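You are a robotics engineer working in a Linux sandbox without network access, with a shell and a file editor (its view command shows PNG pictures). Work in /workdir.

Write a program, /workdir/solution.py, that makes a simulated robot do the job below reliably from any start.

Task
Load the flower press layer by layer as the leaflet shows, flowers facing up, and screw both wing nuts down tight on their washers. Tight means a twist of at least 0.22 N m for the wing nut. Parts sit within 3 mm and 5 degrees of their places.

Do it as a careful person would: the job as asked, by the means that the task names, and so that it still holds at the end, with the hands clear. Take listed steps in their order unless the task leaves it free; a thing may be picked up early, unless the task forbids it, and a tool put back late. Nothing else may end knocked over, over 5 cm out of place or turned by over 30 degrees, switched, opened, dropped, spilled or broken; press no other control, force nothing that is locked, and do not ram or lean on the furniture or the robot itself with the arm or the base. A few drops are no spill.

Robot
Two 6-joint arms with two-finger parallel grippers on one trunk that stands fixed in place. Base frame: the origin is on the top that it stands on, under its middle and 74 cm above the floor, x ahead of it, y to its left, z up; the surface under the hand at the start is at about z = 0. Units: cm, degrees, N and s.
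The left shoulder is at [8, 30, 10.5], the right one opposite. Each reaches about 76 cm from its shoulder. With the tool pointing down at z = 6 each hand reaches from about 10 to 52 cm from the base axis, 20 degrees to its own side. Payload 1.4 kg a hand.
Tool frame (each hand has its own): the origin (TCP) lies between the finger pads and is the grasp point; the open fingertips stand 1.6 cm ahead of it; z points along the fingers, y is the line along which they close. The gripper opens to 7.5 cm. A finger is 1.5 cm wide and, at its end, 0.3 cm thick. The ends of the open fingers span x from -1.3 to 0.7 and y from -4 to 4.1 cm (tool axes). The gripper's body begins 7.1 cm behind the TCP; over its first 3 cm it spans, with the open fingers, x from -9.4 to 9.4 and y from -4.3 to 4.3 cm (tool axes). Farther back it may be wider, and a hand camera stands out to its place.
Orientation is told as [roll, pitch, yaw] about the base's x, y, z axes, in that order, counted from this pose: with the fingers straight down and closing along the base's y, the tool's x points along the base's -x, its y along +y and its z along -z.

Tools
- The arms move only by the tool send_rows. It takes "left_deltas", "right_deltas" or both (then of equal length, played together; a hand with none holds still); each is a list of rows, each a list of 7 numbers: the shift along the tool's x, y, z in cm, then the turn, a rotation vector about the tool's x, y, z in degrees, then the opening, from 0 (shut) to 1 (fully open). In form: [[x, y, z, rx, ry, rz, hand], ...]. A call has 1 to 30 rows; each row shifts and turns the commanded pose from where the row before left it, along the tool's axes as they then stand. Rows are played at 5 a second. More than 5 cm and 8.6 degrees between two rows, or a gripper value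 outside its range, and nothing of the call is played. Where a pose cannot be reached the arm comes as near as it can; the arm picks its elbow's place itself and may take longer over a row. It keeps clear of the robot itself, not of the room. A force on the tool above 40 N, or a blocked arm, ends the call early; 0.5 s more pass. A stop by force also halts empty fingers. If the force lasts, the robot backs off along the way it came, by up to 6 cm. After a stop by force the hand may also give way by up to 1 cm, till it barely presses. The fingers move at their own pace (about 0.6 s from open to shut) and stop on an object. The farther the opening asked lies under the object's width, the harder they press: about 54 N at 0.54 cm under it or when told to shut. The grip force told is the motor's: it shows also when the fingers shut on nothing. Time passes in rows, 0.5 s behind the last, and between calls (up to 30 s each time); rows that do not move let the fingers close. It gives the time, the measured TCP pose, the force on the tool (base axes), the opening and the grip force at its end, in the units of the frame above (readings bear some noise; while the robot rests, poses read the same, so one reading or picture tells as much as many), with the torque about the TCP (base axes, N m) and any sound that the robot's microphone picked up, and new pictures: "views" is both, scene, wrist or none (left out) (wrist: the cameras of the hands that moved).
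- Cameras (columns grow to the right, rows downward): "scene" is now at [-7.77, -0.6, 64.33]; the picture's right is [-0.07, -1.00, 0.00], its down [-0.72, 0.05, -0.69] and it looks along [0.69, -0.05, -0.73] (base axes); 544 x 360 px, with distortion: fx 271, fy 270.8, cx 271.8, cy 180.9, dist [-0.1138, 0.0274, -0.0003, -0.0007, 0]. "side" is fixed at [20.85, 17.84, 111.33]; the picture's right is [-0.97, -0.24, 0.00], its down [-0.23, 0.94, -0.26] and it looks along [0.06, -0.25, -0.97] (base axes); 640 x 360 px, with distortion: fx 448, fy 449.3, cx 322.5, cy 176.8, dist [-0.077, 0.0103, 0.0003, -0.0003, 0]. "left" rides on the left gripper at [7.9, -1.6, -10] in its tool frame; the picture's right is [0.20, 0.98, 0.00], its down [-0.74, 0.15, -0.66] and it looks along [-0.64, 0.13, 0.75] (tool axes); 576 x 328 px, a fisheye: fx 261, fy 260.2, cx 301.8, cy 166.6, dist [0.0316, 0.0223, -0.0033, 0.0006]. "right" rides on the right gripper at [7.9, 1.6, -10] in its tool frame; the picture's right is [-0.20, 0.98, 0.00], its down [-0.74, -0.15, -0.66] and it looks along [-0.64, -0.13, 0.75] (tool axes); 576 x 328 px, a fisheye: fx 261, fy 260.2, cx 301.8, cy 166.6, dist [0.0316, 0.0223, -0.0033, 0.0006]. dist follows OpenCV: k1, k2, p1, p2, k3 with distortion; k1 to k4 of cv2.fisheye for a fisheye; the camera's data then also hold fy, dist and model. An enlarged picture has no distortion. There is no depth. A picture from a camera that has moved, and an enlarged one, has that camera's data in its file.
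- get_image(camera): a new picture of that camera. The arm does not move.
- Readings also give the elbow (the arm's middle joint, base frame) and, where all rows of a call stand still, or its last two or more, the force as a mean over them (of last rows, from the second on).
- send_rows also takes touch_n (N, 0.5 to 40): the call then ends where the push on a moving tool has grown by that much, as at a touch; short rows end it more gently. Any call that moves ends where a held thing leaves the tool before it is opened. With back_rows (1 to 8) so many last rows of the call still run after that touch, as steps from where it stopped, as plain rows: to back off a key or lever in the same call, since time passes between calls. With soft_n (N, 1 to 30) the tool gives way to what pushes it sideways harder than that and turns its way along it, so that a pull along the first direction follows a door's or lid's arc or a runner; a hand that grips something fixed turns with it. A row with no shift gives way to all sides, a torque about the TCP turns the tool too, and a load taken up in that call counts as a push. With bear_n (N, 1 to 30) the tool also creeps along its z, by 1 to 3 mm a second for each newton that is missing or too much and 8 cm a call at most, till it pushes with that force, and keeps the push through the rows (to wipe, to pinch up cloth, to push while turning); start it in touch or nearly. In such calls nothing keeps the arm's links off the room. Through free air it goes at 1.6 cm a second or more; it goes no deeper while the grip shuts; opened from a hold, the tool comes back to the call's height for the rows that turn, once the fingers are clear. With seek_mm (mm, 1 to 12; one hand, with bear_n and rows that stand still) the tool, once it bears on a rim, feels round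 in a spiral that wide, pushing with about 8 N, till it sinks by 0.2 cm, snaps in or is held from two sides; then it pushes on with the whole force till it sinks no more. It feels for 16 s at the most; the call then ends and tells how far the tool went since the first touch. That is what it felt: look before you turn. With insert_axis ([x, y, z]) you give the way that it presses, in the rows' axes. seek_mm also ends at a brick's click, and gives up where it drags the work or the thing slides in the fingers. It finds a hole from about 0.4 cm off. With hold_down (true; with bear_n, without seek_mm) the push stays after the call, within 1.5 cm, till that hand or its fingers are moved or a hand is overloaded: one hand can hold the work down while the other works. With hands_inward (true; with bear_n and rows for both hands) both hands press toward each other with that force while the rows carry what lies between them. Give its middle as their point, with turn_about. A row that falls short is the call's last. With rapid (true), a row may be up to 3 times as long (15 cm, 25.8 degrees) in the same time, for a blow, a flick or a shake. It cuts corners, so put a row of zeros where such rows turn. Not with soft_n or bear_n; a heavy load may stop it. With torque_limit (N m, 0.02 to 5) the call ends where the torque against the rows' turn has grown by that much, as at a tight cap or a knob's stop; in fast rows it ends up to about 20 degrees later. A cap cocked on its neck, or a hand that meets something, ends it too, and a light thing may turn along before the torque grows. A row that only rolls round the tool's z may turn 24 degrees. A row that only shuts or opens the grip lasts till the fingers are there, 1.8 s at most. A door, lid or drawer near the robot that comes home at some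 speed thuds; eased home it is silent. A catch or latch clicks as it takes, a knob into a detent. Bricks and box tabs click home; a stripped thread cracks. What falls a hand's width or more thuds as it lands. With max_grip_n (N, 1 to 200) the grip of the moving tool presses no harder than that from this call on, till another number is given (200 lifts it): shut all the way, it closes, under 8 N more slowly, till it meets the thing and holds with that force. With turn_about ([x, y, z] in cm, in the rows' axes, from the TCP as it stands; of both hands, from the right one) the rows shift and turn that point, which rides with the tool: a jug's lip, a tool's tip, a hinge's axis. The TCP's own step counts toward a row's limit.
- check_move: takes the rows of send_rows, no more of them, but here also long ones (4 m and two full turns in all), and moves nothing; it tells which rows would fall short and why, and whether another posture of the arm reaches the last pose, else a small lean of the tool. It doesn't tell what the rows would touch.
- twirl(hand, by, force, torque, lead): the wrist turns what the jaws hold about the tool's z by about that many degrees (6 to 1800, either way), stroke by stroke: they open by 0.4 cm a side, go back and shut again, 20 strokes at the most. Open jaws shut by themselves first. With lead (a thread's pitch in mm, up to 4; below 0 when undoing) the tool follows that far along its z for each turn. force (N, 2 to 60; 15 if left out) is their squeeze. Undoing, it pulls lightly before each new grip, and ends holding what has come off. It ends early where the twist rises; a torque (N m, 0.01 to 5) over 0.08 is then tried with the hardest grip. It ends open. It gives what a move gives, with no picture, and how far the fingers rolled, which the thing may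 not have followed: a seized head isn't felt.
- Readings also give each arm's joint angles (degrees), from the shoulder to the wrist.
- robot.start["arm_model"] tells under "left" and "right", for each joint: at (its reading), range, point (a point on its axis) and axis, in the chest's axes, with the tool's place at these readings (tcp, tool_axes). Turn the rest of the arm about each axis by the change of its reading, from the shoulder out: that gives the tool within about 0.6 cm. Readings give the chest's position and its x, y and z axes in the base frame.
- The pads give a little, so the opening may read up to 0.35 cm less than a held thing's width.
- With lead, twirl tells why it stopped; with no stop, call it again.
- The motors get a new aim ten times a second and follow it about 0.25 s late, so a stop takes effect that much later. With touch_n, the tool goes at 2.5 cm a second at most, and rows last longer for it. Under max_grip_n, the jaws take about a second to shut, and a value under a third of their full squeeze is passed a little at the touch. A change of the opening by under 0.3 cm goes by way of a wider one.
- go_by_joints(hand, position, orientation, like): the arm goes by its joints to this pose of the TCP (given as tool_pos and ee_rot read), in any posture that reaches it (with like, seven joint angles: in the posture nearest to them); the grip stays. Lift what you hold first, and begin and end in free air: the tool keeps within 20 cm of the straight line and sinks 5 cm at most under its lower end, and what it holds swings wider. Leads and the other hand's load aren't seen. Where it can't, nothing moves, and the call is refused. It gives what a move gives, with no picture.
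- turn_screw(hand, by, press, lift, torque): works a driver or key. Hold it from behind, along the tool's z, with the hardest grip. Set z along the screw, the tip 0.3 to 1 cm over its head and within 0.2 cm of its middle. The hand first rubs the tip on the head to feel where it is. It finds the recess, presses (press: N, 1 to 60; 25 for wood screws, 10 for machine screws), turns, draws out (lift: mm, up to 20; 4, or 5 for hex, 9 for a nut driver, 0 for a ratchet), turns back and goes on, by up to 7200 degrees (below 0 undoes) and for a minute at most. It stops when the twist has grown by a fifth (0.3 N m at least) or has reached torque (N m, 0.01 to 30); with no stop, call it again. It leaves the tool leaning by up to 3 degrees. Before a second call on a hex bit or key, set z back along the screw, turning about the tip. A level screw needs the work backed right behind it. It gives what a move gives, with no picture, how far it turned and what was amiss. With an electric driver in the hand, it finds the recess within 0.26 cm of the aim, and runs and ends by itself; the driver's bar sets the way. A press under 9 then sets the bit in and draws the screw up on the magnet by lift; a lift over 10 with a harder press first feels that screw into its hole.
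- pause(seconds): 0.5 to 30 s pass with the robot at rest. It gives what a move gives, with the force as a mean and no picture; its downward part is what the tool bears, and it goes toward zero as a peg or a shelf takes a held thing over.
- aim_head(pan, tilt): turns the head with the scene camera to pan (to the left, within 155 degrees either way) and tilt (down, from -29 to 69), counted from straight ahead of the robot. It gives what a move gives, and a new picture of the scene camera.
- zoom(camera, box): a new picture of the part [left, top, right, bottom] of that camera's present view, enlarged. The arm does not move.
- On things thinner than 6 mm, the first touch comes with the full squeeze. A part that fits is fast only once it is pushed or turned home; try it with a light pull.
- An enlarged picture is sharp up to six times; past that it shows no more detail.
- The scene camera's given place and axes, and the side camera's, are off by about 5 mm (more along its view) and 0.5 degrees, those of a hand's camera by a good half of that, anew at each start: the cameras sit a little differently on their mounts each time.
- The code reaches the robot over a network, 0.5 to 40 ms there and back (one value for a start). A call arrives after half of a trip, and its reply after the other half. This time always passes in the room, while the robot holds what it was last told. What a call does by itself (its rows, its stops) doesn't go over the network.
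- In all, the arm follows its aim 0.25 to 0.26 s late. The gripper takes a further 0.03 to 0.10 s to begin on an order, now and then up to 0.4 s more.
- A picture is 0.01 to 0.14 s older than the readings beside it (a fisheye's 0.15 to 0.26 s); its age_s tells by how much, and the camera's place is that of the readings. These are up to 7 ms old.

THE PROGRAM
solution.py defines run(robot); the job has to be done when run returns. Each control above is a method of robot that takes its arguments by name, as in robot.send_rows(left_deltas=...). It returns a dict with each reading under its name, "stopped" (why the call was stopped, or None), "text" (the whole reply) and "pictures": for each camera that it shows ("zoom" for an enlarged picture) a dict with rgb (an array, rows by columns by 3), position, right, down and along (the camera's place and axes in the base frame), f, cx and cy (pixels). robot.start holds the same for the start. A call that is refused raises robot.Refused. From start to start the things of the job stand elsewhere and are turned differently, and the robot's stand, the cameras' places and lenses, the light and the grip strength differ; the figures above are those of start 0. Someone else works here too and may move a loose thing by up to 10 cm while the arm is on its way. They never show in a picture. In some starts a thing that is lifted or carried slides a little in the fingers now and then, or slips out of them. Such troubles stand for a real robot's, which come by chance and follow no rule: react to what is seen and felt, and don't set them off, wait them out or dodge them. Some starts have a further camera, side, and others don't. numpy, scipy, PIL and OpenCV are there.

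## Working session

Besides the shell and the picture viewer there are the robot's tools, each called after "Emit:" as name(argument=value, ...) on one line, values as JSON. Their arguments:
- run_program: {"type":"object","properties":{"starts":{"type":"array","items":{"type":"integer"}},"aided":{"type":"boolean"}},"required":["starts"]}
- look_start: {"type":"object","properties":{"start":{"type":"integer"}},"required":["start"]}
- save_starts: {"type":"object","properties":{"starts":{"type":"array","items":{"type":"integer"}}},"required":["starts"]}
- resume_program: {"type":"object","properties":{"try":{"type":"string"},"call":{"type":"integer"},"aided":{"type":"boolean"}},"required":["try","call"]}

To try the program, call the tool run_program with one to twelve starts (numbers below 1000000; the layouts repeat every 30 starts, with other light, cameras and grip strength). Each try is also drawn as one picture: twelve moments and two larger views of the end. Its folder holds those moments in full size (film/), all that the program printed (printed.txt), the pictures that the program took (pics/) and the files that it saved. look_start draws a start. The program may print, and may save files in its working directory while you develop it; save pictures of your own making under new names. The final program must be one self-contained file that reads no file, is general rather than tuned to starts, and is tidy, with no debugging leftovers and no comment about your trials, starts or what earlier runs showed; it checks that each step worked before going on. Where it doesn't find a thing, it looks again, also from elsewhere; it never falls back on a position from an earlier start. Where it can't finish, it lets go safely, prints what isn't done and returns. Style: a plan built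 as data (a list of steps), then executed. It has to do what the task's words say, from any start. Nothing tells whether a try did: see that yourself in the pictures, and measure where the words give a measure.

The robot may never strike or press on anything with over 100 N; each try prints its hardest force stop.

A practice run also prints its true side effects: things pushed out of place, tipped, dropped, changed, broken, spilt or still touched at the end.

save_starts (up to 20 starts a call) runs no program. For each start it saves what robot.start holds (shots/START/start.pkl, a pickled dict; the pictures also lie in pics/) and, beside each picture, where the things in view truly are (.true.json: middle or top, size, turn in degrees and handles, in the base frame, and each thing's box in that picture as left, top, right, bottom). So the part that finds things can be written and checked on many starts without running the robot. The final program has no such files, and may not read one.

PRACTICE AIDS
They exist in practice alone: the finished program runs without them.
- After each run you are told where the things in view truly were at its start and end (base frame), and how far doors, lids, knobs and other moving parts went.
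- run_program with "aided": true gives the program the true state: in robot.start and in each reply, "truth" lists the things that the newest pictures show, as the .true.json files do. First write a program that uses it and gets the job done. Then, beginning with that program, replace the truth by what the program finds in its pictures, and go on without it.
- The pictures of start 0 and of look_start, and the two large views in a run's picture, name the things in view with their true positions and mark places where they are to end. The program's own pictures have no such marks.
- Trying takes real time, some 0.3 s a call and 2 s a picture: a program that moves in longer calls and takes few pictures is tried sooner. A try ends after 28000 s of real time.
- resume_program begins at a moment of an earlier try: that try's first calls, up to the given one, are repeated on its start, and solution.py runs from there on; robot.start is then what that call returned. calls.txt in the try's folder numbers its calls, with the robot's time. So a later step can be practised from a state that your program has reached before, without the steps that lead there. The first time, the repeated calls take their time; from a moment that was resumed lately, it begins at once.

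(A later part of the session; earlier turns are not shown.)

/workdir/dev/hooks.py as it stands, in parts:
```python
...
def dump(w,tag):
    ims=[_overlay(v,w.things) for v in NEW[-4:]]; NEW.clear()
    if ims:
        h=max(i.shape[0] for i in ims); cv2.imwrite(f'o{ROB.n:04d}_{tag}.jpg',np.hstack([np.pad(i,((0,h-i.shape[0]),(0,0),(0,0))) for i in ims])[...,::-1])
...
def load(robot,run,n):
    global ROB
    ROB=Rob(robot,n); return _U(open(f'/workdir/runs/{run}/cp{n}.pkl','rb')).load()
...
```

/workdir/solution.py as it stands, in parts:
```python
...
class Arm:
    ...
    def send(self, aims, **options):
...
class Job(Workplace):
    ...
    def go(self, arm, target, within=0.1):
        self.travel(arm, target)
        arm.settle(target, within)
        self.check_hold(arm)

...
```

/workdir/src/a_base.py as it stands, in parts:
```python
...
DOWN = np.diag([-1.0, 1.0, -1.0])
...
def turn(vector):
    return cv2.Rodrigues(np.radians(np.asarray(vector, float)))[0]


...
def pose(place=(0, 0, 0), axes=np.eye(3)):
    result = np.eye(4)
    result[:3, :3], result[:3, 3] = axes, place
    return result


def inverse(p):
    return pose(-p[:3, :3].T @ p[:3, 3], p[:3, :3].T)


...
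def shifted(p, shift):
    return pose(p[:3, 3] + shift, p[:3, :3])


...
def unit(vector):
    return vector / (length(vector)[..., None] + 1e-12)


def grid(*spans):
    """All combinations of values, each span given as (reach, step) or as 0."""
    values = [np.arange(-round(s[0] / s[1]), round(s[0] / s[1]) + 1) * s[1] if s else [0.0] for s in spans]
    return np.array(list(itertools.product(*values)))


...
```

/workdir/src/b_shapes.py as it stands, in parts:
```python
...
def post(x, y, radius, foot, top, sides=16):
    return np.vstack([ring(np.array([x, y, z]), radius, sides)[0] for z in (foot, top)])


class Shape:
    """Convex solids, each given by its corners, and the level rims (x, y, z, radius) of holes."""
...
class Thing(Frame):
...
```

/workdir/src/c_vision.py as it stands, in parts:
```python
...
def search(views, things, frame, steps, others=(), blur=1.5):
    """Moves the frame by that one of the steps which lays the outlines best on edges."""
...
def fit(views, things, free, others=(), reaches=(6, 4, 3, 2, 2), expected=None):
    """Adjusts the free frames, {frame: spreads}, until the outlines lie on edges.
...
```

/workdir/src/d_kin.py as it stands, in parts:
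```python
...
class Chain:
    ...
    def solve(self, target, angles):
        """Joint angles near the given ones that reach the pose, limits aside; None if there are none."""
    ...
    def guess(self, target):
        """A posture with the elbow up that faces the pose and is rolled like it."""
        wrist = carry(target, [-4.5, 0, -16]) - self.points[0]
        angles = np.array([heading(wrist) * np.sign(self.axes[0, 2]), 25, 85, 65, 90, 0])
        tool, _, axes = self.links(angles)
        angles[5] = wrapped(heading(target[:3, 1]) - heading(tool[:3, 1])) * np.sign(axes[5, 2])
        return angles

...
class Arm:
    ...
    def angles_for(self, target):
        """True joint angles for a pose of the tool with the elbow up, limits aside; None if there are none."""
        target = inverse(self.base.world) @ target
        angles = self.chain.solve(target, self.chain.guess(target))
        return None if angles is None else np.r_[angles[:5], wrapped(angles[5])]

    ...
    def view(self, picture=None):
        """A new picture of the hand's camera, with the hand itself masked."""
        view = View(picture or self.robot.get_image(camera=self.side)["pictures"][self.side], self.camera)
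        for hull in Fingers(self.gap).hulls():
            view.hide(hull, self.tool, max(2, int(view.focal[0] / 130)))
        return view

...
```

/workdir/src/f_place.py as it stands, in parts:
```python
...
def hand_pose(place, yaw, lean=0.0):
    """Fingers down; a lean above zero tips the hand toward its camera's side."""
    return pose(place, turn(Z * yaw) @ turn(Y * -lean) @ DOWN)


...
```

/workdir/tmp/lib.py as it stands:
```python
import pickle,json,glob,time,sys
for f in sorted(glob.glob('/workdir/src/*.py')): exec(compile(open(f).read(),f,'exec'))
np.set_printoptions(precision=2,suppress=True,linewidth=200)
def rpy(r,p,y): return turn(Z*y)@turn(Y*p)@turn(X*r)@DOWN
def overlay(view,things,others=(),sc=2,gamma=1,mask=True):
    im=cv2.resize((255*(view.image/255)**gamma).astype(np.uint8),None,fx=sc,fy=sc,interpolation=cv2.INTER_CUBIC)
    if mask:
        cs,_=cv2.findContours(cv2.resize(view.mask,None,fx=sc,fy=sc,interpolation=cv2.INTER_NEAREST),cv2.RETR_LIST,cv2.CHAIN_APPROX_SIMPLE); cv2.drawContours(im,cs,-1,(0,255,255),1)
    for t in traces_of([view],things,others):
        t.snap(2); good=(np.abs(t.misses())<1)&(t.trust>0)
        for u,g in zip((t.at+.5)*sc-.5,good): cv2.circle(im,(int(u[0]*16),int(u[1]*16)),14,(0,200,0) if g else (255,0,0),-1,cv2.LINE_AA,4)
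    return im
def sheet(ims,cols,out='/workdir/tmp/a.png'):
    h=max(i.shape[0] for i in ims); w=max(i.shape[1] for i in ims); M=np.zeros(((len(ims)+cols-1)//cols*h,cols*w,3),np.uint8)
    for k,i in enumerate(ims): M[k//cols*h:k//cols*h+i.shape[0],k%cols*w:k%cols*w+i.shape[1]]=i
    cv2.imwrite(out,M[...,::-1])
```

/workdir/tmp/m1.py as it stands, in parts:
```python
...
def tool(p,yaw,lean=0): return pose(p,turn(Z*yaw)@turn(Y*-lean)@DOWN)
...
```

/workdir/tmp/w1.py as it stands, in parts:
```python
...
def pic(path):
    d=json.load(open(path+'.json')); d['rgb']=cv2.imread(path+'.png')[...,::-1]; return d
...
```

View /workdir/tmp/a.png

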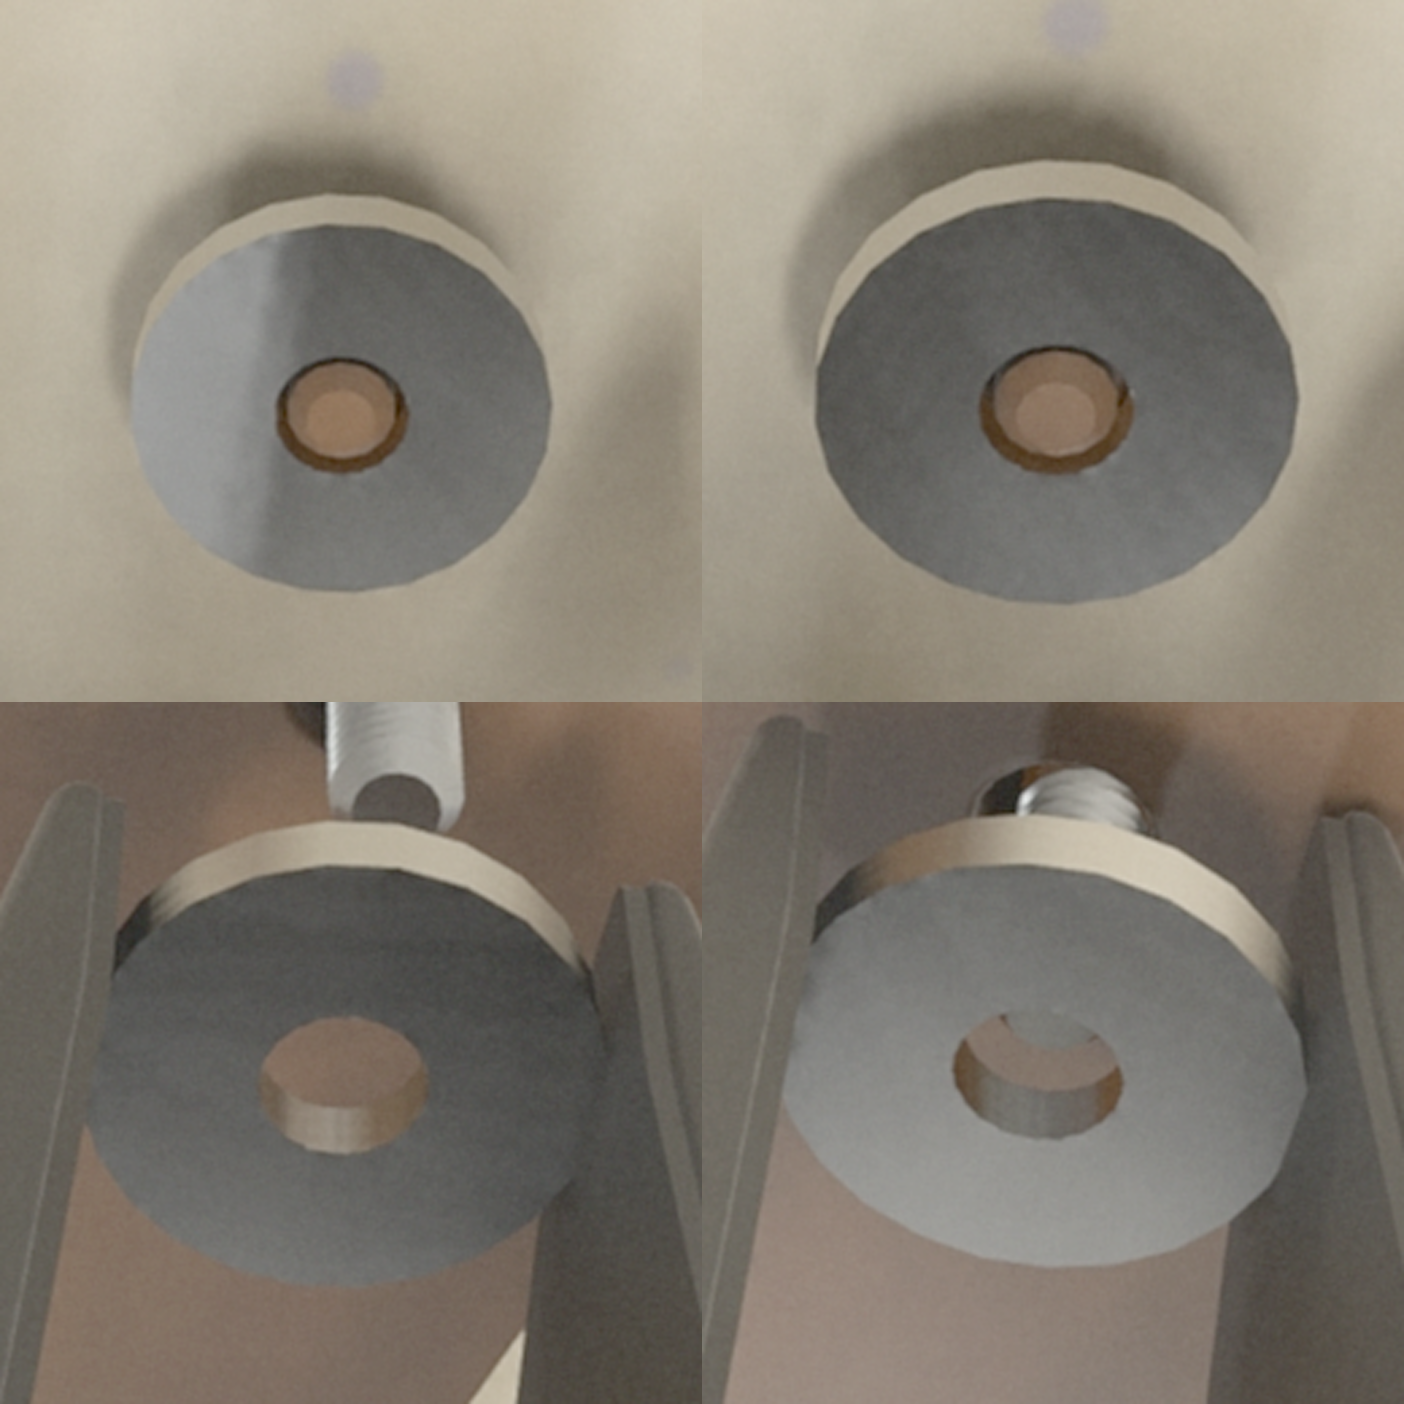

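```bash
cd /workdir && cat > tmp/w3.py <<'E'
exec(open('tmp/w1.py').read().split("ims=[]")[0])
ims=[]
for th,hole in ((0.25,0.34),(0.28,0.35),(0.3,0.33),(0.3,0.34),(0.3,0.35),(0.3,0.36),(0.32,0.35)):
  shape=Shape([post(0,0,1.095,0,th,40)],[(0,0,th,hole)],0.12); print(th,hole,end=': ')
  for n in (359,366,374,383,401):
    arm.gap=2.15; arm.tool.local=hand_pose([0,7.3,10],-75)
    p=pic(f'runs/011_start5/pics/{n}_zoom'); view=arm.view(p)
    w=Thing('washer',shape,pose(),arm.tool); res=[]
    for d in np.arange(-1,0.6,0.5):
        w.local=inverse(hand_pose([0,0,1.55-0.35],0)); ray=unit(w.local[:3,3]-arm.camera.local[:3,3]); w.local=shifted(w.local,ray*d)
        search([view],[w],w,grid((0.5,0.04),(0.3,0.04),0,0,0,0),[w],3)
        q=fit([view],[w],{w:[1]*3+[5]*3},[w],(10,8,5,4,3,2,2))[w][0]; res.append((q,w.local))
    q,l=max(res,key=lambda r:r[0]); print(f'{q:.2f}',l[:3,3],l[:2,2],end=' | ')
  print()
E
python3 tmp/w3.py | tail -7
```

```text
0.25 0.34: 0.70 [ 0.16 -0.02  0.56] [-0.04 -0.  ] | 0.75 [ 0.05 -0.    0.34] [-0.11 -0.1 ] | 0.69 [ 0.13 -0.02  0.24] [-0.12 -0.1 ] | 0.71 [ 0.1  -0.01  0.29] [-0.12 -0.1 ] | 0.75 [ 0.09 -0.01  0.3 ] [-0.12 -0.1 ] | 
0.28 0.35: 0.89 [0.05 0.   0.74] [-0.02  0.01] | 0.88 [-0.01  0.02  0.46] [-0.1  -0.11] | 0.86 [-0.01  0.02  0.47] [-0.1  -0.11] | 0.88 [-0.01  0.02  0.46] [-0.1  -0.11] | 0.88 [-0.02  0.02  0.47] [-0.1  -0.11] | 
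0.3 0.33: 0.64 [0.06 0.01 0.74] [-0.02 -0.  ] | 0.76 [0.02 0.02 0.45] [-0.1  -0.11] | 0.72 [0.02 0.02 0.43] [-0.1  -0.11] | 0.75 [0.02 0.02 0.43] [-0.1  -0.11] | 0.76 [0.02 0.02 0.43] [-0.11 -0.11] | 
0.3 0.34: 0.86 [0.02 0.01 0.79] [-0.01  0.  ] | 1.00 [-0.01  0.02  0.48] [-0.1  -0.11] | 0.94 [0.   0.02 0.46] [-0.1  -0.11] | 0.95 [-0.    0.02  0.47] [-0.1  -0.11] | 0.97 [0.   0.02 0.47] [-0.1 -0.1] | 
0.3 0.35: 0.90 [-0.01  0.01  0.83] [-0.01  0.01] | 1.00 [-0.05  0.03  0.53] [-0.09 -0.11] | 0.95 [-0.06  0.03  0.54] [-0.09 -0.11] | 0.95 [-0.05  0.03  0.54] [-0.09 -0.11] | 0.96 [-0.06  0.03  0.54] [-0.09 -0.11] | 
0.3 0.36: 0.84 [-0.    0.01  0.83] [-0.01  0.01] | 0.83 [-0.04  0.03  0.52] [-0.09 -0.11] | 0.95 [-0.08  0.03  0.57] [-0.09 -0.11] | 0.95 [-0.06  0.03  0.55] [-0.09 -0.11] | 0.76 [-0.05  0.03  0.53] [-0.1  -0.11] | 
0.32 0.35: 0.89 [-0.07  0.03  0.94] [0.   0.01] | 1.00 [-0.13  0.04  0.66] [-0.08 -0.11] | 0.95 [-0.13  0.04  0.65] [-0.08 -0.11] | 0.96 [-0.14  0.05  0.66] [-0.08 -0.11] | 0.97 [-0.15  0.05  0.68] [-0.08 -0.11] | 
```

```bash
cd /workdir && sed -n 1,86p runs/011_start5/printed.txt | grep -v CHECK | sed -E 's/ +/ /g; s/look //; s/True //' | cut -c1-200
```

```text
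[10] found p0.72 p0.67 p0.82 p0.68 p0.69 p0.85 p0.67 p1.0 p1.0 m[0.68 0.93] m[0.55 0.97] blot[ 9.61 25.53 2.6 ]0 blot[ 1.39 25.53 2.6 ]0 blue[-15. 25.52 2.6 ]0 card[-6.78 25.53 2.6 ]0 card[-15. -25.51
[12] calib o[ 0.85 1068.34] [-1.37 3.55 -3.71 3. -0.04 -1.91]
[14] l card o[ 0.79 1346.7 ] p0.98 tool [ 0.09 -0.31 -0.24 -0.13 0.13 0.08] part [-6.8 25.52 2.6 ] tilt 0.07 bolt err [-0. 0.02 0. ] press 
[19] l card o[ 0.84 1283.67] p0.97 tool [ 0.01 -0.06 -0.06 0.01 -0.16 -0.26] part [-6.8 25.51 2.6 ] tilt 0.2 bolt err [-0. 0.01 -0. ] press 
[23] grip (0, 25) 5.14 21.2
[26] l card o[ 0.81 462.42] p0.55 tool [-0.23 0.31 0.47 0.62 0.67 0.1 ] part [-0.37 0.37 10.4 ] tilt 1.57 bolt [0.53 1.98] err [-0.27 0.27 0.2 ] press [-0.03 -0.01 -0.21]
[33] l card o[ 0.77 510.47] p0.88 tool [ 0.19 -0.09 0.08 -0.49 -0.44 0.09] part [ 0.34 -0.33 9.01] tilt 2.25 bolt [0.52 0.71] err [-0.06 -0.02 0.01] press [-0.08 -0.03 -0.34]
[40] l card o[ 0.8 481.95] p0.84 tool [ 0.05 -0.11 -0.09 -0.15 -0.16 -0.04] part [-0.21 -0.06 8.61] tilt 0.54 bolt [0.14 0.13] err [-0.01 -0.06 0.01] press [-0.09 -0.04 -0.53]
[47] l card o[ 0.8 479.16] p0.9 tool [ 0.05 0.04 -0.02 0.08 0.06 0.02] part [-0.06 -0.03 8.77] tilt 0.66 bolt [0.06 0.28] err [ 0.04 -0.03 -0.03] press [-0.1 -0.05 -0.61]
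[50] l card o[ 0.77 496.01] p0.87 tool [-0.05 0.03 0.02 -0.04 -0.03 -0.1 ] part [-0.07 -0.05 7.66] tilt 0.64 bolt [ 0.04 -0.83] err [ 0.03 -0.05 -0.04] press [-0.11 -0.05 -0.64]
[52] grip (6.6,) 6.62 0.0
[55] l card o[ 0.82 748.48] p0.93 tool [ 0.26 -0.18 0.2 -0.49 -0.44 0.02] part [-0.06 -0.07 3.72] tilt 0.36 bolt [ 0.05 -4.75] err [ 0.04 -0.07 -0.08] press [-0.05 -0.03 -0.54]
[58] calib o[ 0.87 1113.7 ] [ 0.32 1.81 -1.7 0.62 0.46 -4.66]
[60] r yellow sheet o[ 0.85 1035.76] p0.66 tool [-0.1 0.33 0.25 0.57 0.17 -0.06] part [ 1.39 -25.47 2.6 ] tilt 0.35 bolt err [-0.01 0.03 -0. ] press 
[65] r yellow sheet o[ 0.84 1022.98] p0.67 tool [ 0.16 0.08 -0.07 -0.04 -0.22 0.17] part [ 1.41 -25.48 2.58] tilt 0.15 bolt err [ 0.01 0.02 -0.02] press 
[69] grip (0, 25) 5.14 20.8
[72] r yellow sheet o[ 0.79 504.56] p0.54 tool [ 0.24 -0.55 0.09 -1.1 0.49 0.16] part [ 0.03 -0.8 9.72] tilt 2.41 bolt [0.78 1.46] err [-0.27 -0.29 -0.08] press [-0.05 -0.03 -0.45]
[79] r yellow sheet o[ 0.71 528.74] p0.84 tool [ 0.08 0.03 0.06 0.22 -0.47 0.13] part [0.19 0.13 9.01] tilt 2.14 bolt [0.3 0.77] err [-0.11 -0.07 0.01] press [-0.05 -0.04 -0.45]
[82] r yellow sheet o[ 0.79 529.62] p0.56 tool [ 0.16 0.16 0.07 0.43 -0.23 -0.14] part [0.12 0.07 8.78] tilt 0.23 bolt [0.21 0.3 ] err [0.12 0.17 0.08] press [-0.05 -0.03 -0.46]
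[89] r yellow sheet o[ 0.78 509.78] p0.85 tool [-0.1 -0.13 -0.04 -0.2 -0.01 -0.05] part [-0.27 -0.14 8.47] tilt 1.31 bolt [0.23 0.05] err [ 0.03 -0.04 -0.03] press [-0.06 -0.07 -0.44]
[92] r yellow sheet o[ 0.82 511.14] p0.89 tool [ 0.09 -0.07 0.07 0.12 0.06 -0.05] part [-0.25 -0.05 8.44] tilt 0.7 bolt [ 0.21 -0.04] err [ 0.05 -0.05 -0.06] press [-0.05 -0.07 -0.44]
[96] r yellow sheet o[ 0.7 488.86] p0.89 tool [ 0.04 0.05 -0.01 -0.01 -0.09 0.01] part [-0.13 -0.06 9.7 ] tilt 0.13 bolt [0.11 1.2 ] err [-0.03 -0.06 -0. ] press [-0.05 -0.07 -0.43]
[100] r yellow sheet o[ 0.79 540.84] p0.92 tool [ 0.04 -0.01 -0.14 -0.06 0.18 0.02] part [ 0.04 -0.13 8.64] tilt 0.2 bolt [0.14 0.16] err [ 0.04 -0.03 -0.06] press [-0.05 -0.07 -0.42]
[107] r yellow sheet o[ 0.81 513.77] p0.75 tool [-0.11 -0.02 0.05 0. 0.15 -0.06] part [-0.27 -0.19 8.75] tilt 0.72 bolt [0.26 0.29] err [-0.06 0.01 -0.05] press [-0.05 -0.07 -0.41]
[113] r yellow sheet o[ 0.8 533.73] p0.86 tool [ 0.05 0.02 -0.03 0.03 -0.24 0.07] part [ 0.02 -0.04 8.75] tilt 0.78 bolt [0.12 0.27] err [ 0.01 -0.04 -0.05] press [-0.05 -0.07 -0.43]
[116] r yellow sheet o[ 0.81 575.01] p0.76 tool [-0.03 -0.04 0.1 -0.08 -0. -0.18] part [-0.05 -0.12 7.58] tilt 0.62 bolt [ 0.07 -0.91] err [-0.05 -0.02 -0.02] press [-0.04 -0.08 -0.4 ]
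[118] grip (6.6,) 6.62 0.1
[121] r yellow sheet o[ 0.76 846.17] p0.88 tool [ 0.07 0.09 0.01 0.1 -0.42 0.05] part [-0.12 -0.21 4.13] tilt 0.23 bolt [ 0.13 -4.35] err [-0.02 -0.01 -0.07] press [-0.08 -0.09 -0.41]
[124] l blotter o[ 0.34 1238.73] o[ 0.88 1230.46] p1.0 tool [-0.07 -0.46 0.3 0.06 0.14 -0.05] part [ 1.4 25.52 2.6 ] tilt 0.04 bolt err [-0. 0.02 0. ] press 
[127] l blotter o[ 0.83 1147.7 ] p1.0 tool [ 0.08 0.03 -0.02 0.01 -0.11 0.12] part [ 1.4 25.51 2.6 ] tilt 0.14 bolt err [-0. 0.01 -0. ] press 
[131] grip (0, 25) 5.14 20.5
[135] l blotter o[ 0.81 464.79] p0.9 tool [-0. -0.08 -0.07 -0.07 0.05 -0.11] part [-0.04 -0.15 9.12] tilt 0.4 bolt [0.06 0.63] err [-0.04 -0.05 -0.08] press [-0.07 -0.1 -0.55]
[142] l blotter o[ 0.81 488.01] p0.65 tool [ 0.03 0.02 0.31 -0.17 -0.36 0.12] part [-0.1 -0.13 8.88] tilt 3.14 bolt [0.04 0.39] err [-0.01 -0.03 0.08] press [-0.07 -0.1 -0.51]
[145] l blotter o[ 0.82 508.71] p0.92 tool [-0. 0.03 -0.1 0.29 0.15 -0.11] part [-0.12 -0.1 7.82] tilt 2.58 bolt [ 0.07 -0.66] err [-0.01 0. 0.02] press [-0.06 -0.09 -0.48]
[147] grip (6.6,) 6.62 0.0
[150] l blotter o[ 0.82 765.29] p0.99 tool [ 0.1 -0.12 0.12 -0.42 -0.4 -0.06] part [-0.08 -0.07 4.56] tilt 0.09 bolt [ 0.03 -3.93] err [-0.08 -0.07 -0.04] press [-0.08 -0.07 -0.46]
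[153] r card o[ 0.86 1023.62] p0.95 tool [-0.05 0.35 -0.33 0.38 0.17 0.19] part [-15.03 -25.5 2.59] tilt 0.14 bolt err [-0.03 0. -0.01] press 
[157] r card o[ 0.85 1018.3 ] p0.99 tool [ 0.23 -0.03 0.02 -0.13 -0.39 0.14] part [-15.04 -25.49 2.59] tilt 0.23 bolt err [-0.04 0.01 -0.01] press 
[159] grip (0, 25) 5.14 21.1
[162] r card o[ 0.78 480.52] p0.55 tool [-0.3 -0.16 -0.02 -0.36 0.49 0.04] part [-0.43 -0.15 10.1 ] tilt 2.28 bolt [0.44 1.82] err [-0.32 -0.05 -0.1 ] press [-0.08 -0.07 -0.47]
[168] r card o[ 0.8 530.52] p0.74 tool [ 0.2 0.12 0. 0.34 -0.52 -0.15] part [ 0.02 -0.22 8.89] tilt 2.7 bolt [0.31 0.64] err [ 0.01 -0.02 -0.01] press [-0.08 -0.07 -0.5 ]
[171] r card o[ 0.8 515.26] p0.92 tool [-0.06 -0.01 0.02 -0.29 -0.34 -0.16] part [-0.09 0.01 8.8 ] tilt 0.35 bolt [0.08 0.32] err [ 0.01 0.01 -0.1 ] press [-0.08 -0.07 -0.53]
[174] r card o[ 0.79 600.37] p0.89 tool [ 0.06 -0.02 -0.03 0.22 0.32 0.08] part [-0.11 -0.04 7.44] tilt 0.73 bolt [ 0.06 -1.06] err [-0.01 -0.04 -0.06] press [-0.07 -0.08 -0.43]
[176] grip (6.6,) 6.62 0.0
[179] r card o[ 0.8 865.27] p0.97 tool [-0.08 0.08 -0.21 -0.06 -0.1 -0.02] part [-0.03 -0.21 4.98] tilt 0.26 bolt [ 0.14 -3.51] err [-0.03 -0.01 -0.02] press [-0.08 -0.08 -0.41]
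[182] l blue sheet o[ 0.37 1046.93] o[ 0.87 1056.41] p0.97 tool [ 0.07 0.16 -0.58 0.09 0.01 -0.13] part [-15.01 25.51 2.61] tilt 0.14 bolt err [-0.01 0.01 0.01] press 
[184] l blue sheet o[ 0.85 1004.12] p0.99 tool [-0.24 0.07 -0.04 0.19 0.66 -0.15] part [-15.02 25.51 2.61] tilt 0.26 bolt err [-0.02 0.01 0.01] press 
[186] grip (0, 25) 5.14 21.4
[189] l blue sheet o[ 0.78 446.61] p0.56 tool [-0.22 0.25 -0.1 0.49 0.67 0.1 ] part [-0.26 0.42 9.62] tilt 1.57 bolt [0.6 1.22] err [-0.36 0.42 -0.08] press [-0.07 -0.08 -0.43]
[196] l blue sheet o[ 0.79 475.02] p0.92 tool [ 0.13 -0.28 0.13 -0.55 -0.68 -0.22] part [ 0.05 -0.49 9.07] tilt 1.28 bolt [0.48 0.66] err [-0.05 0.01 -0.03] press [-0.07 -0.08 -0.44]
[203] l blue sheet o[ 0.81 469.55] p0.9 tool [ 0.01 0. -0.1 0.01 -0.01 -0.06] part [ 0.06 -0.26 8.75] tilt 0.24 bolt [0.23 0.26] err [-0.05 -0.06 -0.05] press [-0.06 -0.07 -0.43]
[210] l blue sheet o[ 0.8 470.04] p0.86 tool [ 0.04 0.09 0.13 -0.08 -0.11 0.21] part [0.04 0.01 8.92] tilt 1.55 bolt [0.15 0.42] err [0.04 0.01 0.02] press [-0.06 -0.07 -0.44]
[213] l blue sheet o[ 0.8 536.2] p0.93 tool [-0.01 -0.06 0. 0.04 0.02 0. ] part [-0.11 0.03 7.65] tilt 1.24 bolt [ 0.14 -0.82] err [-0. -0.08 -0.05] press [-0.06 -0.08 -0.42]
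[215] grip (6.6,) 6.62 0.1
[218] l blue sheet o[ 0.66 690.07] p0.87 tool [ 0.13 -0.06 0.05 -0.14 -0.03 -0.07] part [-0.16 0.08 5.29] tilt 0.27 bolt [ 0.14 -3.17] err [ 0.04 -0.02 -0.11] press [-0.08 -0.01 -0.23]
[220] l blotter o[ 0.59 814.44] p0.98 tool [ 0.31 0.28 0.19 -1.29 0.72 -0.33] part [ 9.57 26.08 2.75] tilt 1.47 bolt err [-0.02 0.58 0.15] press 
[223] l blotter o[ 0.68 781.91] p1.0 tool [-0. 0.06 -0.05 -0.56 -0.43 -0.66] part [ 9.55 26.03 2.72] tilt 1.8 bolt err [-0.04 0.54 0.12] press 
[227] grip (0, 25) 5.14 21.4
[231] l blotter o[ 0.72 445.56] p0.97 tool [-0.04 -0.07 -0.07 -0.11 0.05 -0.03] part [-0.05 -0.3 9.62] tilt 0.85 bolt [0.3 1.17] err [-0.05 -0. 0.02] press [-0.08 -0.01 -0.22]
[238] l blotter o[ 0.77 463.44] p0.95 tool [ 0.08 -0.01 0.08 -0.02 -0.16 0.03] part [ 0.12 -0.1 8.85] tilt 0.19 bolt [0.26 0.37] err [-0.08 -0. -0.05] press [-0.09 -0.01 -0.2 ]
[241] l blotter o[ 0.8 477.24] p0.86 tool [ 0. 0.01 -0.12 0.08 -0.17 -0.12] part [-0.08 0. 8.75] tilt 0.1 bolt [0.02 0.26] err [ 0.02 0. -0.05] press [-0.09 -0.01 -0.2 ]
[244] l blotter o[ 0.79 515.75] p0.91 tool [-0.1 -0.02 0.05 0.06 0.19 0.03] part [-0.14 -0.01 7.89] tilt 0.28 bolt [ 0.07 -0.57] err [-0.04 -0.02 -0.01] press [-0.09 -0.02 -0.2 ]
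[246] grip (6.6,) 6.62 0.0
[249] l blotter o[ 0.73 721.94] p0.94 tool [ 0.04 -0.03 0.01 -0.19 -0.21 0.03] part [-0.02 0.05 5.71] tilt 0.23 bolt [ 0.11 -2.76] err [-0.02 -0.05 -0.09] press [-0.11 -0.01 -0.15]
[252] r plate o[ 0.81 1327.97] p0.96 tool [-0.06 -0. 0.07 0.03 0.16 0.1 ] part [ -6.82 -25.49 2.59] tilt 0.13 bolt err [-0.02 0.01 -0.01] press 
[254] r plate o[ 0.85 1222.97] p0.98 tool [-0.19 -0.01 0.03 -0.11 0.54 0.05] part [ -6.82 -25.48 2.58] tilt 0.05 bolt err [-0.02 0.02 -0.02] press 
[256] grip (0, 25) 5.14 20.9
[260] r plate o[ 0.79 443.47] p0.87 tool [ 0.04 0.09 0.06 0.28 -0.43 0.05] part [ 0.08 0.08 10.06] tilt 0.26 bolt [0.25 1.58] err [-0.12 -0.02 0.06] press [-0.1 -0.01 -0.11]
[267] r plate o[ 0.79 455.77] p0.79 tool [-0.02 -0.08 -0.11 -0.07 0.27 -0.08] part [-0.25 -0.17 8.69] tilt 0.37 bolt [0.23 0.24] err [-0.05 -0.07 -0.01] press [-0.11 -0.01 -0.11]
[272] r plate o[ 0.81 473.84] p0.95 tool [ 0.02 0.03 0.08 -0.04 -0.14 0.02] part [-0.12 0.02 8.83] tilt 0.06 bolt [0.06 0.34] err [-0.02 0.02 -0.07] press [-0.1 -0.01 -0.1 ]
[275] r plate o[ 0.85 540.37] p0.68 tool [-0.08 0.04 -0.05 -0.1 0.07 0.09] part [-0.33 0.09 7.79] tilt 1.0 bolt [ 0.37 -0.59] err [-0.23 -0.02 0.19] press [-0.11 -0.02 -0.11]
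[279] r plate o[ 0.79 452.13] p0.68 tool [ 0.05 0.04 0.04 0.25 -0.18 0.01] part [0.06 0.04 9.7 ] tilt 1.52 bolt [0.27 1.28] err [-0.05 -0.05 0.1 ] press [-0.1 -0.01 -0.13]
[286] r plate o[ 0.81 446.57] p0.65 tool [ 0.11 -0.01 -0.03 -0.06 0.34 0.18] part [-0. 0.09 8.67] tilt 1.34 bolt [0.15 0.24] err [ 0.01 -0.01 -0.13] press [-0.11 -0. -0.12]
[293] r plate o[ 0.81 467.28] p0.83 tool [-0.18 -0.11 -0.01 -0.18 -0.1 -0.25] part [-0.51 -0.21 8.73] tilt 0.67 bolt [0.47 0.27] err [-0.01 -0.01 -0.07] press [-0.11 0. -0.09]
[299] r plate o[ 0.81 475.15] p0.81 tool [ 0.09 -0. 0. 0.1 -0.2 0.01] part [ 0.05 -0.02 8.8 ] tilt 0.48 bolt [0.16 0.32] err [-0.06 -0.02 -0. ] press [-0.1 -0. -0.12]
[302] r plate o[ 0.89 585.53] p0.89 tool [-0.06 0.04 -0.03 -0.09 0.13 -0.05] part [-0.19 -0.09 7.68] tilt 0.34 bolt [ 0.14 -0.78] err [ 0.01 0.01 -0.02] press [-0.11 0. -0.11]
[304] grip (6.6,) 6.55 0.1
[307] r plate o[ 0.79 784.23] p0.86 tool [ 0.02 0.08 0.09 0.18 -0.14 0.05] part [-0.16 -0.08 6.08] tilt 0.38 bolt [ 0.08 -2.4 ] err [ 0.04 -0.08 -0.02] press [-0.13 -0.01 -0.15]
```

```bash
cd /workdir && cat > dev/e8.py <<'E'
def run(robot):
    job,i=load(robot,'011_start5',307); arm=job.arms[0]; rng=np.random.default_rng(0)
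    home=hand_pose([0,7.3,11],-45); job.go(arm,home); LOG=[]
    # raw steps of single joints and of all joints together
    def step(d,wait=1):
        arm.send([arm.aim+d]*(1+wait)); LOG.append((arm.aim.copy(),arm.angles.copy())); return arm.angles
    width=np.array([1.0,2.6,1.25,1.7,1.35,1.25])
    for sgn in (1,-1,1,-1):
        step(sgn*width*0.7)
        for k in range(9): step(sgn*np.full(6,0.1)*width)
    for k in range(3): step(np.zeros(6))
    for sgn in (1,-1,1,-1,1,-1): step(sgn*width*1.15); step(np.zeros(6))
    pickle.dump(LOG,open('log.pkl','wb'))
    a0,q0=LOG[0]
    for a,q in LOG: print(np.round(a-a0,2),np.round(q-q0,3),np.round(a-q,2))
E
cat > build.sh <<'E'
#!/bin/bash
cd /workdir && cat src/*.py dev/hooks.py dev/$1.py > solution.py && python3 -c "import ast;ast.parse(open('solution.py').read())"
E
chmod +x build.sh && ./build.sh e8
```

```text
(no output)
```

Emit:
resume_program(try="011_start5", call=307, aided=true)

```text
start 5: the program ran to its end; ended at 431 s after 58 calls; force stops 0; side effects: none; picture: runs/012_start5/film.png
truly, at the start (base frame, cm): press card middle [30.7, 22.5, 2.8], turned -90.0 degrees; yellow flower sheet middle [38.9, -28.5, 2.8], turned -90.0 degrees; white blotter middle [38.9, 22.5, 2.8], turned -90.0 degrees; press card middle [22.5, -28.5, 2.8], turned -90.0 degrees; blue flower sheet middle [22.5, 22.5, 2.8], turned -90.0 degrees; white blotter middle [47.1, 22.5, 2.8], turned -90.0 degrees; press plate middle [30.7, -28.5, 3.2], turned -90.0 degrees; press washer middle [26.5, 0.0, 2.9], turned -90.0 degrees; press washer middle [26.5, -6.0, 2.9], turned -90.0 degrees; wing nut middle [22.9, 6.4, 2.9], turned 24.0 degrees; wing nut middle [21.0, -8.1, 2.9], turned -61.0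 degrees; flower press leaflet middle [63.0, 27.0, 13.3], turned -90.0 degrees; yellow painting shirt middle [62.1, -18.9, 3.8], its own corners (two of the hem, then the upper outer ends) [[64.4, -15.9, 0.5], [63.4, -21.7, 0.5], [65.3, -28.4, 0.5], [57.8, -13.9, 0.5]], the middle of its top edge [61.7, -22.4, 6.4], 18% lying open; washing basket middle [62.7, -20.0, 3.0], turned -90.0 degrees; press base middle [37.5, -3.0, 5.1], turned -90.0 degrees; drawing board middle [34.5, -3.0, 1.5], turned -90.0 degrees
truly, at the end (base frame, cm): press card middle [37.4, -3.0, 4.0], turned -90.0 degrees; yellow flower sheet middle [37.4, -3.1, 4.4], turned -90.0 degrees; white blotter middle [37.5, -3.0, 4.8], turned -90.0 degrees; press card middle [37.5, -3.1, 5.2], turned -90.0 degrees; blue flower sheet middle [37.3, -2.9, 5.6], turned -90.0 degrees; white blotter middle [37.5, -2.9, 5.9], turned -90.0 degrees; press plate middle [37.3, -3.0, 6.7], turned -90.0 degrees; press washer middle [26.5, 0.0, 2.9], turned -90.0 degrees; press washer middle [26.5, -6.0, 2.9], turned -90.0 degrees; wing nut middle [22.9, 6.4, 2.9], turned 24.0 degrees; wing nut middle [21.0, -8.1, 2.9], turned -61.0 degrees; press base middle [37.4, -3.0, 5.1], turned -90.0 degrees; drawing board middle [34.5, -3.0, 1.5], turned -90.0 degrees; washing basket middle [62.7, -49.0, 3.0], turned -90.0 degrees; blue painting shirt middle [63.3, -50.1, 3.8], its own corners (two of the hem, then the upper outer ends) [[61.0, -53.1, 0.5], [62.0, -47.3, 0.5], [60.1, -40.6, 0.5], [67.6, -55.1, 0.5]], the middle of its top edge [63.7, -46.6, 6.4], 17% lying open; flower press leaflet middle [63.0, 27.0, 13.3], turned -90.0 degrees
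3 0.25] [-0.25  0.58 -0.68  1.23 -0.48 -0.46]
[-0.1  -0.26 -0.12 -0.17 -0.13 -0.12] [ 0.54  1.17  0.62 -0.04  0.72  0.25] [-0.35  0.4  -0.88  1.16 -0.61 -0.58]
[-0.2  -0.52 -0.25 -0.34 -0.27 -0.25] [ 0.52  1.17  0.53 -0.04  0.71  0.22] [-0.43  0.14 -0.91  1.   -0.74 -0.68]
[-0.3  -0.78 -0.38 -0.51 -0.4  -0.38] [0.45 1.18 0.49 0.01 0.32 0.15] [-0.46 -0.13 -0.99  0.77 -0.47 -0.74]
[-0.4  -1.04 -0.5  -0.68 -0.54 -0.5 ] [0.41 1.22 0.08 0.08 0.3  0.12] [-0.52 -0.43 -0.71  0.53 -0.59 -0.83]
[-0.5  -1.3  -0.62 -0.85 -0.67 -0.62] [ 0.36  1.2  -0.24  0.02  0.27  0.16] [-0.57 -0.67 -0.51  0.42 -0.7  -0.99]
[-0.6  -1.56 -0.75 -1.02 -0.81 -0.75] [ 0.23  1.17 -0.24 -0.03  0.16 -0.07] [-0.54 -0.89 -0.63  0.3  -0.73 -0.89]
[-0.7  -1.82 -0.88 -1.19 -0.94 -0.88] [ 0.2   1.21 -0.49 -0.01 -0.05 -0.2 ] [-0.6  -1.19 -0.51  0.11 -0.65 -0.88]
[-0.7  -1.82 -0.88 -1.19 -0.94 -0.88] [ 0.2   1.21 -0.49 -0.01 -0.05 -0.2 ] [-0.6  -1.19 -0.51  0.11 -0.65 -0.88]
[-0.7  -1.82 -0.88 -1.19 -0.94 -0.88] [ 0.19  1.19 -0.48 -0.   -0.05 -0.21] [-0.59 -1.18 -0.52  0.11 -0.65 -0.87]
[-0.7  -1.82 -0.88 -1.19 -0.94 -0.88] [ 0.18  1.17 -0.47  0.01 -0.05 -0.22] [-0.59 -1.16 -0.53  0.1  -0.65 -0.86]
[0.45 1.17 0.56 0.77 0.61 0.56] [ 0.52  1.36  1.23  0.21  0.1  -0.07] [ 0.22  1.64 -0.79  1.85  0.75  0.42]
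[0.45 1.17 0.56 0.77 0.61 0.56] [ 0.53  1.33  1.3   0.17  0.1  -0.06] [ 0.21  1.67 -0.86  1.89  0.75  0.41]
[-0.7  -1.82 -0.88 -1.19 -0.94 -0.88] [ 0.15  1.16  0.43  0.02 -0.08 -0.25] [-0.56 -1.15 -1.43  0.08 -0.62 -0.84]
[-0.7  -1.82 -0.88 -1.19 -0.94 -0.88] [ 0.12  1.09  0.49 -0.07 -0.09 -0.18] [-0.53 -1.08 -1.5   0.17 -0.61 -0.91]
[0.45 1.17 0.56 0.77 0.61 0.56] [ 0.56  1.38  1.08  0.23  0.19 -0.04] [ 0.18  1.62 -0.65  1.83  0.66  0.39]
[0.45 1.17 0.56 0.77 0.61 0.56] [0.6  1.29 1.29 0.11 0.29 0.01] [ 0.14  1.71 -0.86  1.95  0.56  0.34]
[-0.7  -1.82 -0.88 -1.19 -0.94 -0.88] [ 0.17  1.08  0.01  0.02 -0.12 -0.23] [-0.58 -1.07 -1.01  0.08 -0.58 -0.86]
[-0.7  -1.82 -0.88 -1.19 -0.94 -0.88] [ 0.18  1.14 -0.11  0.08 -0.12 -0.22] [-0.58 -1.13 -0.89  0.02 -0.58 -0.86]
[0.45 1.17 0.56 0.77 0.61 0.56] [ 0.65  1.33  1.21  0.15  0.19 -0.04] [ 0.09  1.67 -0.77  1.91  0.66  0.4 ]
[0.45 1.17 0.56 0.77 0.61 0.56] [ 0.69  1.46  1.04  0.29  0.3  -0.  ] [ 0.05  1.54 -0.6   1.77  0.56  0.36]
[-0.7  -1.82 -0.88 -1.19 -0.94 -0.88] [ 0.3   1.09 -0.28  0.   -0.04 -0.1 ] [-0.71 -1.08 -0.72  0.1  -0.66 -0.99]
[-0.7  -1.82 -0.88 -1.19 -0.94 -0.88] [ 0.26  1.14 -0.42  0.09 -0.14 -0.14] [-0.66 -1.13 -0.58  0.01 -0.56 -0.94]
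```

```bash
cd /workdir && cut -c1-140 runs/012_start5/printed.txt | awk 'NR<=32' ; python3 - <<'E'
exec(open('/workdir/tmp/w1.py').read().split("ims=[]")[0])
print(arm.angles_for(hand_pose([0,7.3,11],-45)), arm.chain.limits.T)
E
```

```text
[0. 0. 0. 0. 0. 0.] [0. 0. 0. 0. 0. 0.] [ 0.29  1.83 -0.13  1.29  0.25 -0.21]
[0.1  0.26 0.12 0.17 0.14 0.12] [ 0.05  0.3   0.46 -0.06 -0.05  0.05] [ 0.34  1.79 -0.46  1.52  0.43 -0.14]
[0.2  0.52 0.25 0.34 0.27 0.25] [0.32 0.53 0.24 0.13 0.06 0.01] [ 0.18  1.82 -0.11  1.5   0.45  0.02]
[0.3  0.78 0.38 0.51 0.41 0.38] [ 0.29  0.5   0.62  0.08 -0.02  0.09] [ 0.31  2.11 -0.38  1.72  0.67  0.08]
[0.4  1.04 0.5  0.68 0.54 0.5 ] [0.35 0.92 1.04 0.04 0.04 0.06] [ 0.34  1.95 -0.67  1.93  0.75  0.23]
[0.5  1.3  0.62 0.85 0.68 0.62] [0.56 1.08 1.38 0.23 0.29 0.07] [ 0.23  2.05 -0.88  1.91  0.63  0.35]
[0.6  1.56 0.75 1.02 0.81 0.75] [0.56 1.02 2.16 0.1  0.33 0.07] [ 0.33  2.37 -1.54  2.21  0.73  0.47]
[0.7  1.82 0.88 1.19 0.95 0.88] [0.6  1.21 2.06 0.21 0.34 0.11] [ 0.39  2.44 -1.32  2.27  0.85  0.55]
[0.8  2.08 1.   1.36 1.08 1.  ] [0.85 1.32 2.66 0.19 0.59 0.07] [ 0.24  2.59 -1.79  2.46  0.74  0.72]
[0.9  2.34 1.12 1.53 1.22 1.12] [0.85 1.29 3.07 0.2  0.61 0.26] [ 0.34  2.88 -2.07  2.62  0.86  0.65]
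[0.2  0.52 0.25 0.34 0.27 0.25] [0.64 1.16 2.46 0.16 0.55 0.25] [-0.15  1.19 -2.33  1.47 -0.04 -0.21]
[0.1  0.26 0.12 0.17 0.14 0.12] [0.58 1.23 0.93 0.2  0.56 0.19] [-0.19  0.86 -0.93  1.26 -0.18 -0.27]
[ 0. -0.  0.  0.  0.  0.] [ 0.57  1.21 -0.22  0.17  0.58  0.17] [-0.28  0.62  0.09  1.12 -0.33 -0.38]
[-0.1  -0.26 -0.12 -0.17 -0.13 -0.12] [ 0.48  1.21 -0.21  0.17  0.48  0.18] [-0.29  0.36 -0.04  0.95 -0.37 -0.51]
[-0.2  -0.52 -0.25 -0.34 -0.27 -0.25] [ 0.46  1.22 -0.25  0.2   0.48  0.16] [-0.37  0.1  -0.13  0.75 -0.5  -0.62]
[-0.3  -0.78 -0.38 -0.51 -0.4  -0.38] [ 0.45  1.17 -0.25  0.15  0.47  0.15] [-0.46 -0.11 -0.25  0.63 -0.63 -0.74]
[-0.4  -1.04 -0.5  -0.68 -0.54 -0.5 ] [ 0.43  1.06 -0.04  0.05  0.47  0.13] [-0.54 -0.27 -0.58  0.56 -0.77 -0.84]
[-0.5  -1.3  -0.62 -0.85 -0.67 -0.62] [ 0.39  0.99 -0.02  0.    0.37  0.09] [-0.6  -0.46 -0.73  0.44 -0.8  -0.93]
[-0.6  -1.56 -0.75 -1.02 -0.81 -0.75] [ 0.22  1.17 -0.39  0.1   0.26  0.12] [-0.53 -0.9  -0.48  0.17 -0.82 -1.08]
[-0.7  -1.82 -0.88 -1.19 -0.94 -0.88] [ 0.14  0.95 -0.31 -0.14  0.04 -0.06] [-0.55 -0.94 -0.69  0.24 -0.73 -1.03]
[0. 0. 0. 0. 0. 0.] [ 0.36  1.15 -0.1   0.05  0.08 -0.04] [-0.07  0.69 -0.03  1.24  0.17 -0.17]
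[0.1  0.26 0.12 0.17 0.14 0.12] [ 0.38  1.12  0.58  0.1   0.03 -0.02] [ 0.01  0.97 -0.58  1.37  0.35 -0.06]
[0.2  0.52 0.25 0.34 0.27 0.25] [ 0.39  1.12  0.58  0.1   0.03 -0.  ] [ 0.1   1.23 -0.46  1.54  0.49  0.04]
[0.3  0.78 0.38 0.51 0.41 0.38] [ 0.47  1.17  1.39  0.15  0.09 -0.02] [ 0.12  1.44 -1.14  1.66  0.56  0.19]
[0.4  1.04 0.5  0.68 0.54 0.5 ] [ 0.49  1.24  1.35  0.21  0.1  -0.  ] [ 0.2   1.63 -0.98  1.76  0.69  0.29]
[0.5  1.3  0.62 0.85 0.68 0.62] [0.54 1.24 1.38 0.16 0.4  0.04] [ 0.25  1.89 -0.88  1.98  0.53  0.37]
[0.6  1.56 0.75 1.02 0.81 0.75] [0.53 1.24 1.91 0.13 0.33 0.04] [ 0.36  2.15 -1.29  2.19  0.73  0.5 ]
[0.7  1.82 0.88 1.19 0.95 0.88] [0.61 1.31 2.01 0.17 0.35 0.02] [ 0.38  2.34 -1.26  2.31  0.85  0.65]
[0.8  2.08 1.   1.36 1.08 1.  ] [0.88 1.41 2.51 0.25 0.69 0.09] [ 0.22  2.5  -1.63  2.4   0.64  0.7 ]
[0.9  2.34 1.12 1.53 1.22 1.12] [0.91 1.35 3.09 0.11 0.9  0.32] [ 0.28  2.82 -2.09  2.71  0.56  0.6 ]
[0.2  0.52 0.25 0.34 0.27 0.25] [0.69 1.33 0.99 0.23 0.77 0.29] [-0.2   1.02 -0.87  1.4  -0.25 -0.25]
[0.1  0.26 0.12 0.17 0.14 0.12] [0.62 1.2  1.17 0.08 0.76 0.32] [-0.23  0.89 -1.17  1.38 -0.38 -0.41]
mount [[  0.2   -0.74  -0.64   7.87]
 [  0.98   0.15   0.14  -1.71]
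 [ -0.    -0.66   0.75 -10.18]
 [  0.     0.     0.     1.  ]]
[39.21 46.72 42.31 90.97 90.   -6.03] [[-148.  -88.    2.  -88.    2. -118.]
 [ 173.  118.  175.   88.  178.  118.]]
```

```bash
cd /workdir && cat > tmp/k1.py <<'E'
exec(open('/workdir/tmp/w1.py').read().split("ims=[]")[0])
ch=arm.chain; print(ch.points, ch.axes)
def lean_needed(d,z,roll):
    for lean in np.arange(0,30,0.5):
        T=pose([8+d,30,z],turn(Y*-lean)@turn(Z*roll)@DOWN)
        a=ch.solve(T,ch.guess(T))
        if a is not None and a[3]<87 and a[2]>15: return lean
    return 99
for z in (10,9.2,8.4):
    print('z',z)
    for d in (35.5,37,38.2,39.1,40.5,42): print(d,[lean_needed(d,z,r) for r in (0,30,60,90,110)])
import collections
C=collections.Counter()
for k in range(30):
    T=json.load(open(f'shots/{k}/pics/000_scene.true.json'))['things']; c=[t for t in T if t['name']=='press base'][0]['centre']
    C[(c[0],c[1],tuple(round(min(np.hypot(c[0]-8,c[1]+b-s) for s in(30,-30)),1) for b in (7.3,-7.3)))]+=1
print(C)
E
python3 tmp/k1.py
```

```text
mount [[  0.2   -0.74  -0.64   7.87]
 [  0.98   0.15   0.14  -1.71]
 [ -0.    -0.66   0.75 -10.18]
 [  0.     0.     0.     1.  ]]
[[ 6.01 30.01  6.42]
 [ 8.01 29.99 10.51]
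 [19.19 29.87 34.43]
 [44.4  29.61 35.29]
 [48.3  29.57 27.86]
 [44.33 29.57 24.36]] [[ 0.    0.   -1.  ]
 [ 0.01  1.    0.  ]
 [ 0.01  1.    0.  ]
 [ 0.01  1.    0.  ]
 [ 1.   -0.01 -0.01]
 [ 0.01  0.01  1.  ]]
z 10
35.5 [np.float64(0.0), np.float64(0.0), np.float64(0.0), np.float64(0.0), np.float64(0.0)]
37 [np.float64(0.0), np.float64(0.0), np.float64(0.0), np.float64(0.0), np.float64(0.0)]
38.2 [np.float64(0.0), np.float64(0.0), np.float64(0.0), np.float64(0.0), np.float64(0.0)]
39.1 [np.float64(0.5), np.float64(0.0), np.float64(0.0), np.float64(0.0), np.float64(0.0)]
40.5 [np.float64(2.5), np.float64(1.5), np.float64(0.0), np.float64(0.0), np.float64(0.0)]
42 [np.float64(5.0), np.float64(4.0), np.float64(1.5), np.float64(0.0), np.float64(0.0)]
z 9.2
35.5 [np.float64(0.0), np.float64(0.0), np.float64(0.0), np.float64(0.0), np.float64(0.0)]
37 [np.float64(0.0), np.float64(0.0), np.float64(0.0), np.float64(0.0), np.float64(0.0)]
38.2 [np.float64(0.0), np.float64(0.0), np.float64(0.0), np.float64(0.0), np.float64(0.0)]
39.1 [np.float64(0.0), np.float64(0.0), np.float64(0.0), np.float64(0.0), np.float64(0.0)]
40.5 [np.float64(1.5), np.float64(0.5), np.float64(0.0), np.float64(0.0), np.float64(0.0)]
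42 [np.float64(4.0), np.float64(3.0), np.float64(0.5), np.float64(0.0), np.float64(0.0)]
z 8.4
35.5 [np.float64(0.0), np.float64(0.0), np.float64(0.0), np.float64(0.0), np.float64(0.0)]
37 [np.float64(0.0), np.float64(0.0), np.float64(0.0), np.float64(0.0), np.float64(0.0)]
38.2 [np.float64(0.0), np.float64(0.0), np.float64(0.0), np.float64(0.0), np.float64(0.0)]
39.1 [np.float64(0.0), np.float64(0.0), np.float64(0.0), np.float64(0.0), np.float64(0.0)]
40.5 [np.float64(0.5), np.float64(0.0), np.float64(0.0), np.float64(0.0), np.float64(0.0)]
42 [np.float64(3.0), np.float64(2.0), np.float64(0.0), np.float64(0.0), np.float64(0.0)]
Counter({(37.5, -3.0, (np.float64(39.1), np.float64(35.5))): 25, (37.5, -13.0, (np.float64(38.2), np.float64(31.1))): 2, (37.5, -8.0, (np.float64(41.6), np.float64(33.0))): 1, (37.5, 7.0, (np.float64(33.4), np.float64(41.9))): 1, (32.5, -8.0, (np.float64(38.2), np.float64(28.6))): 1})
```

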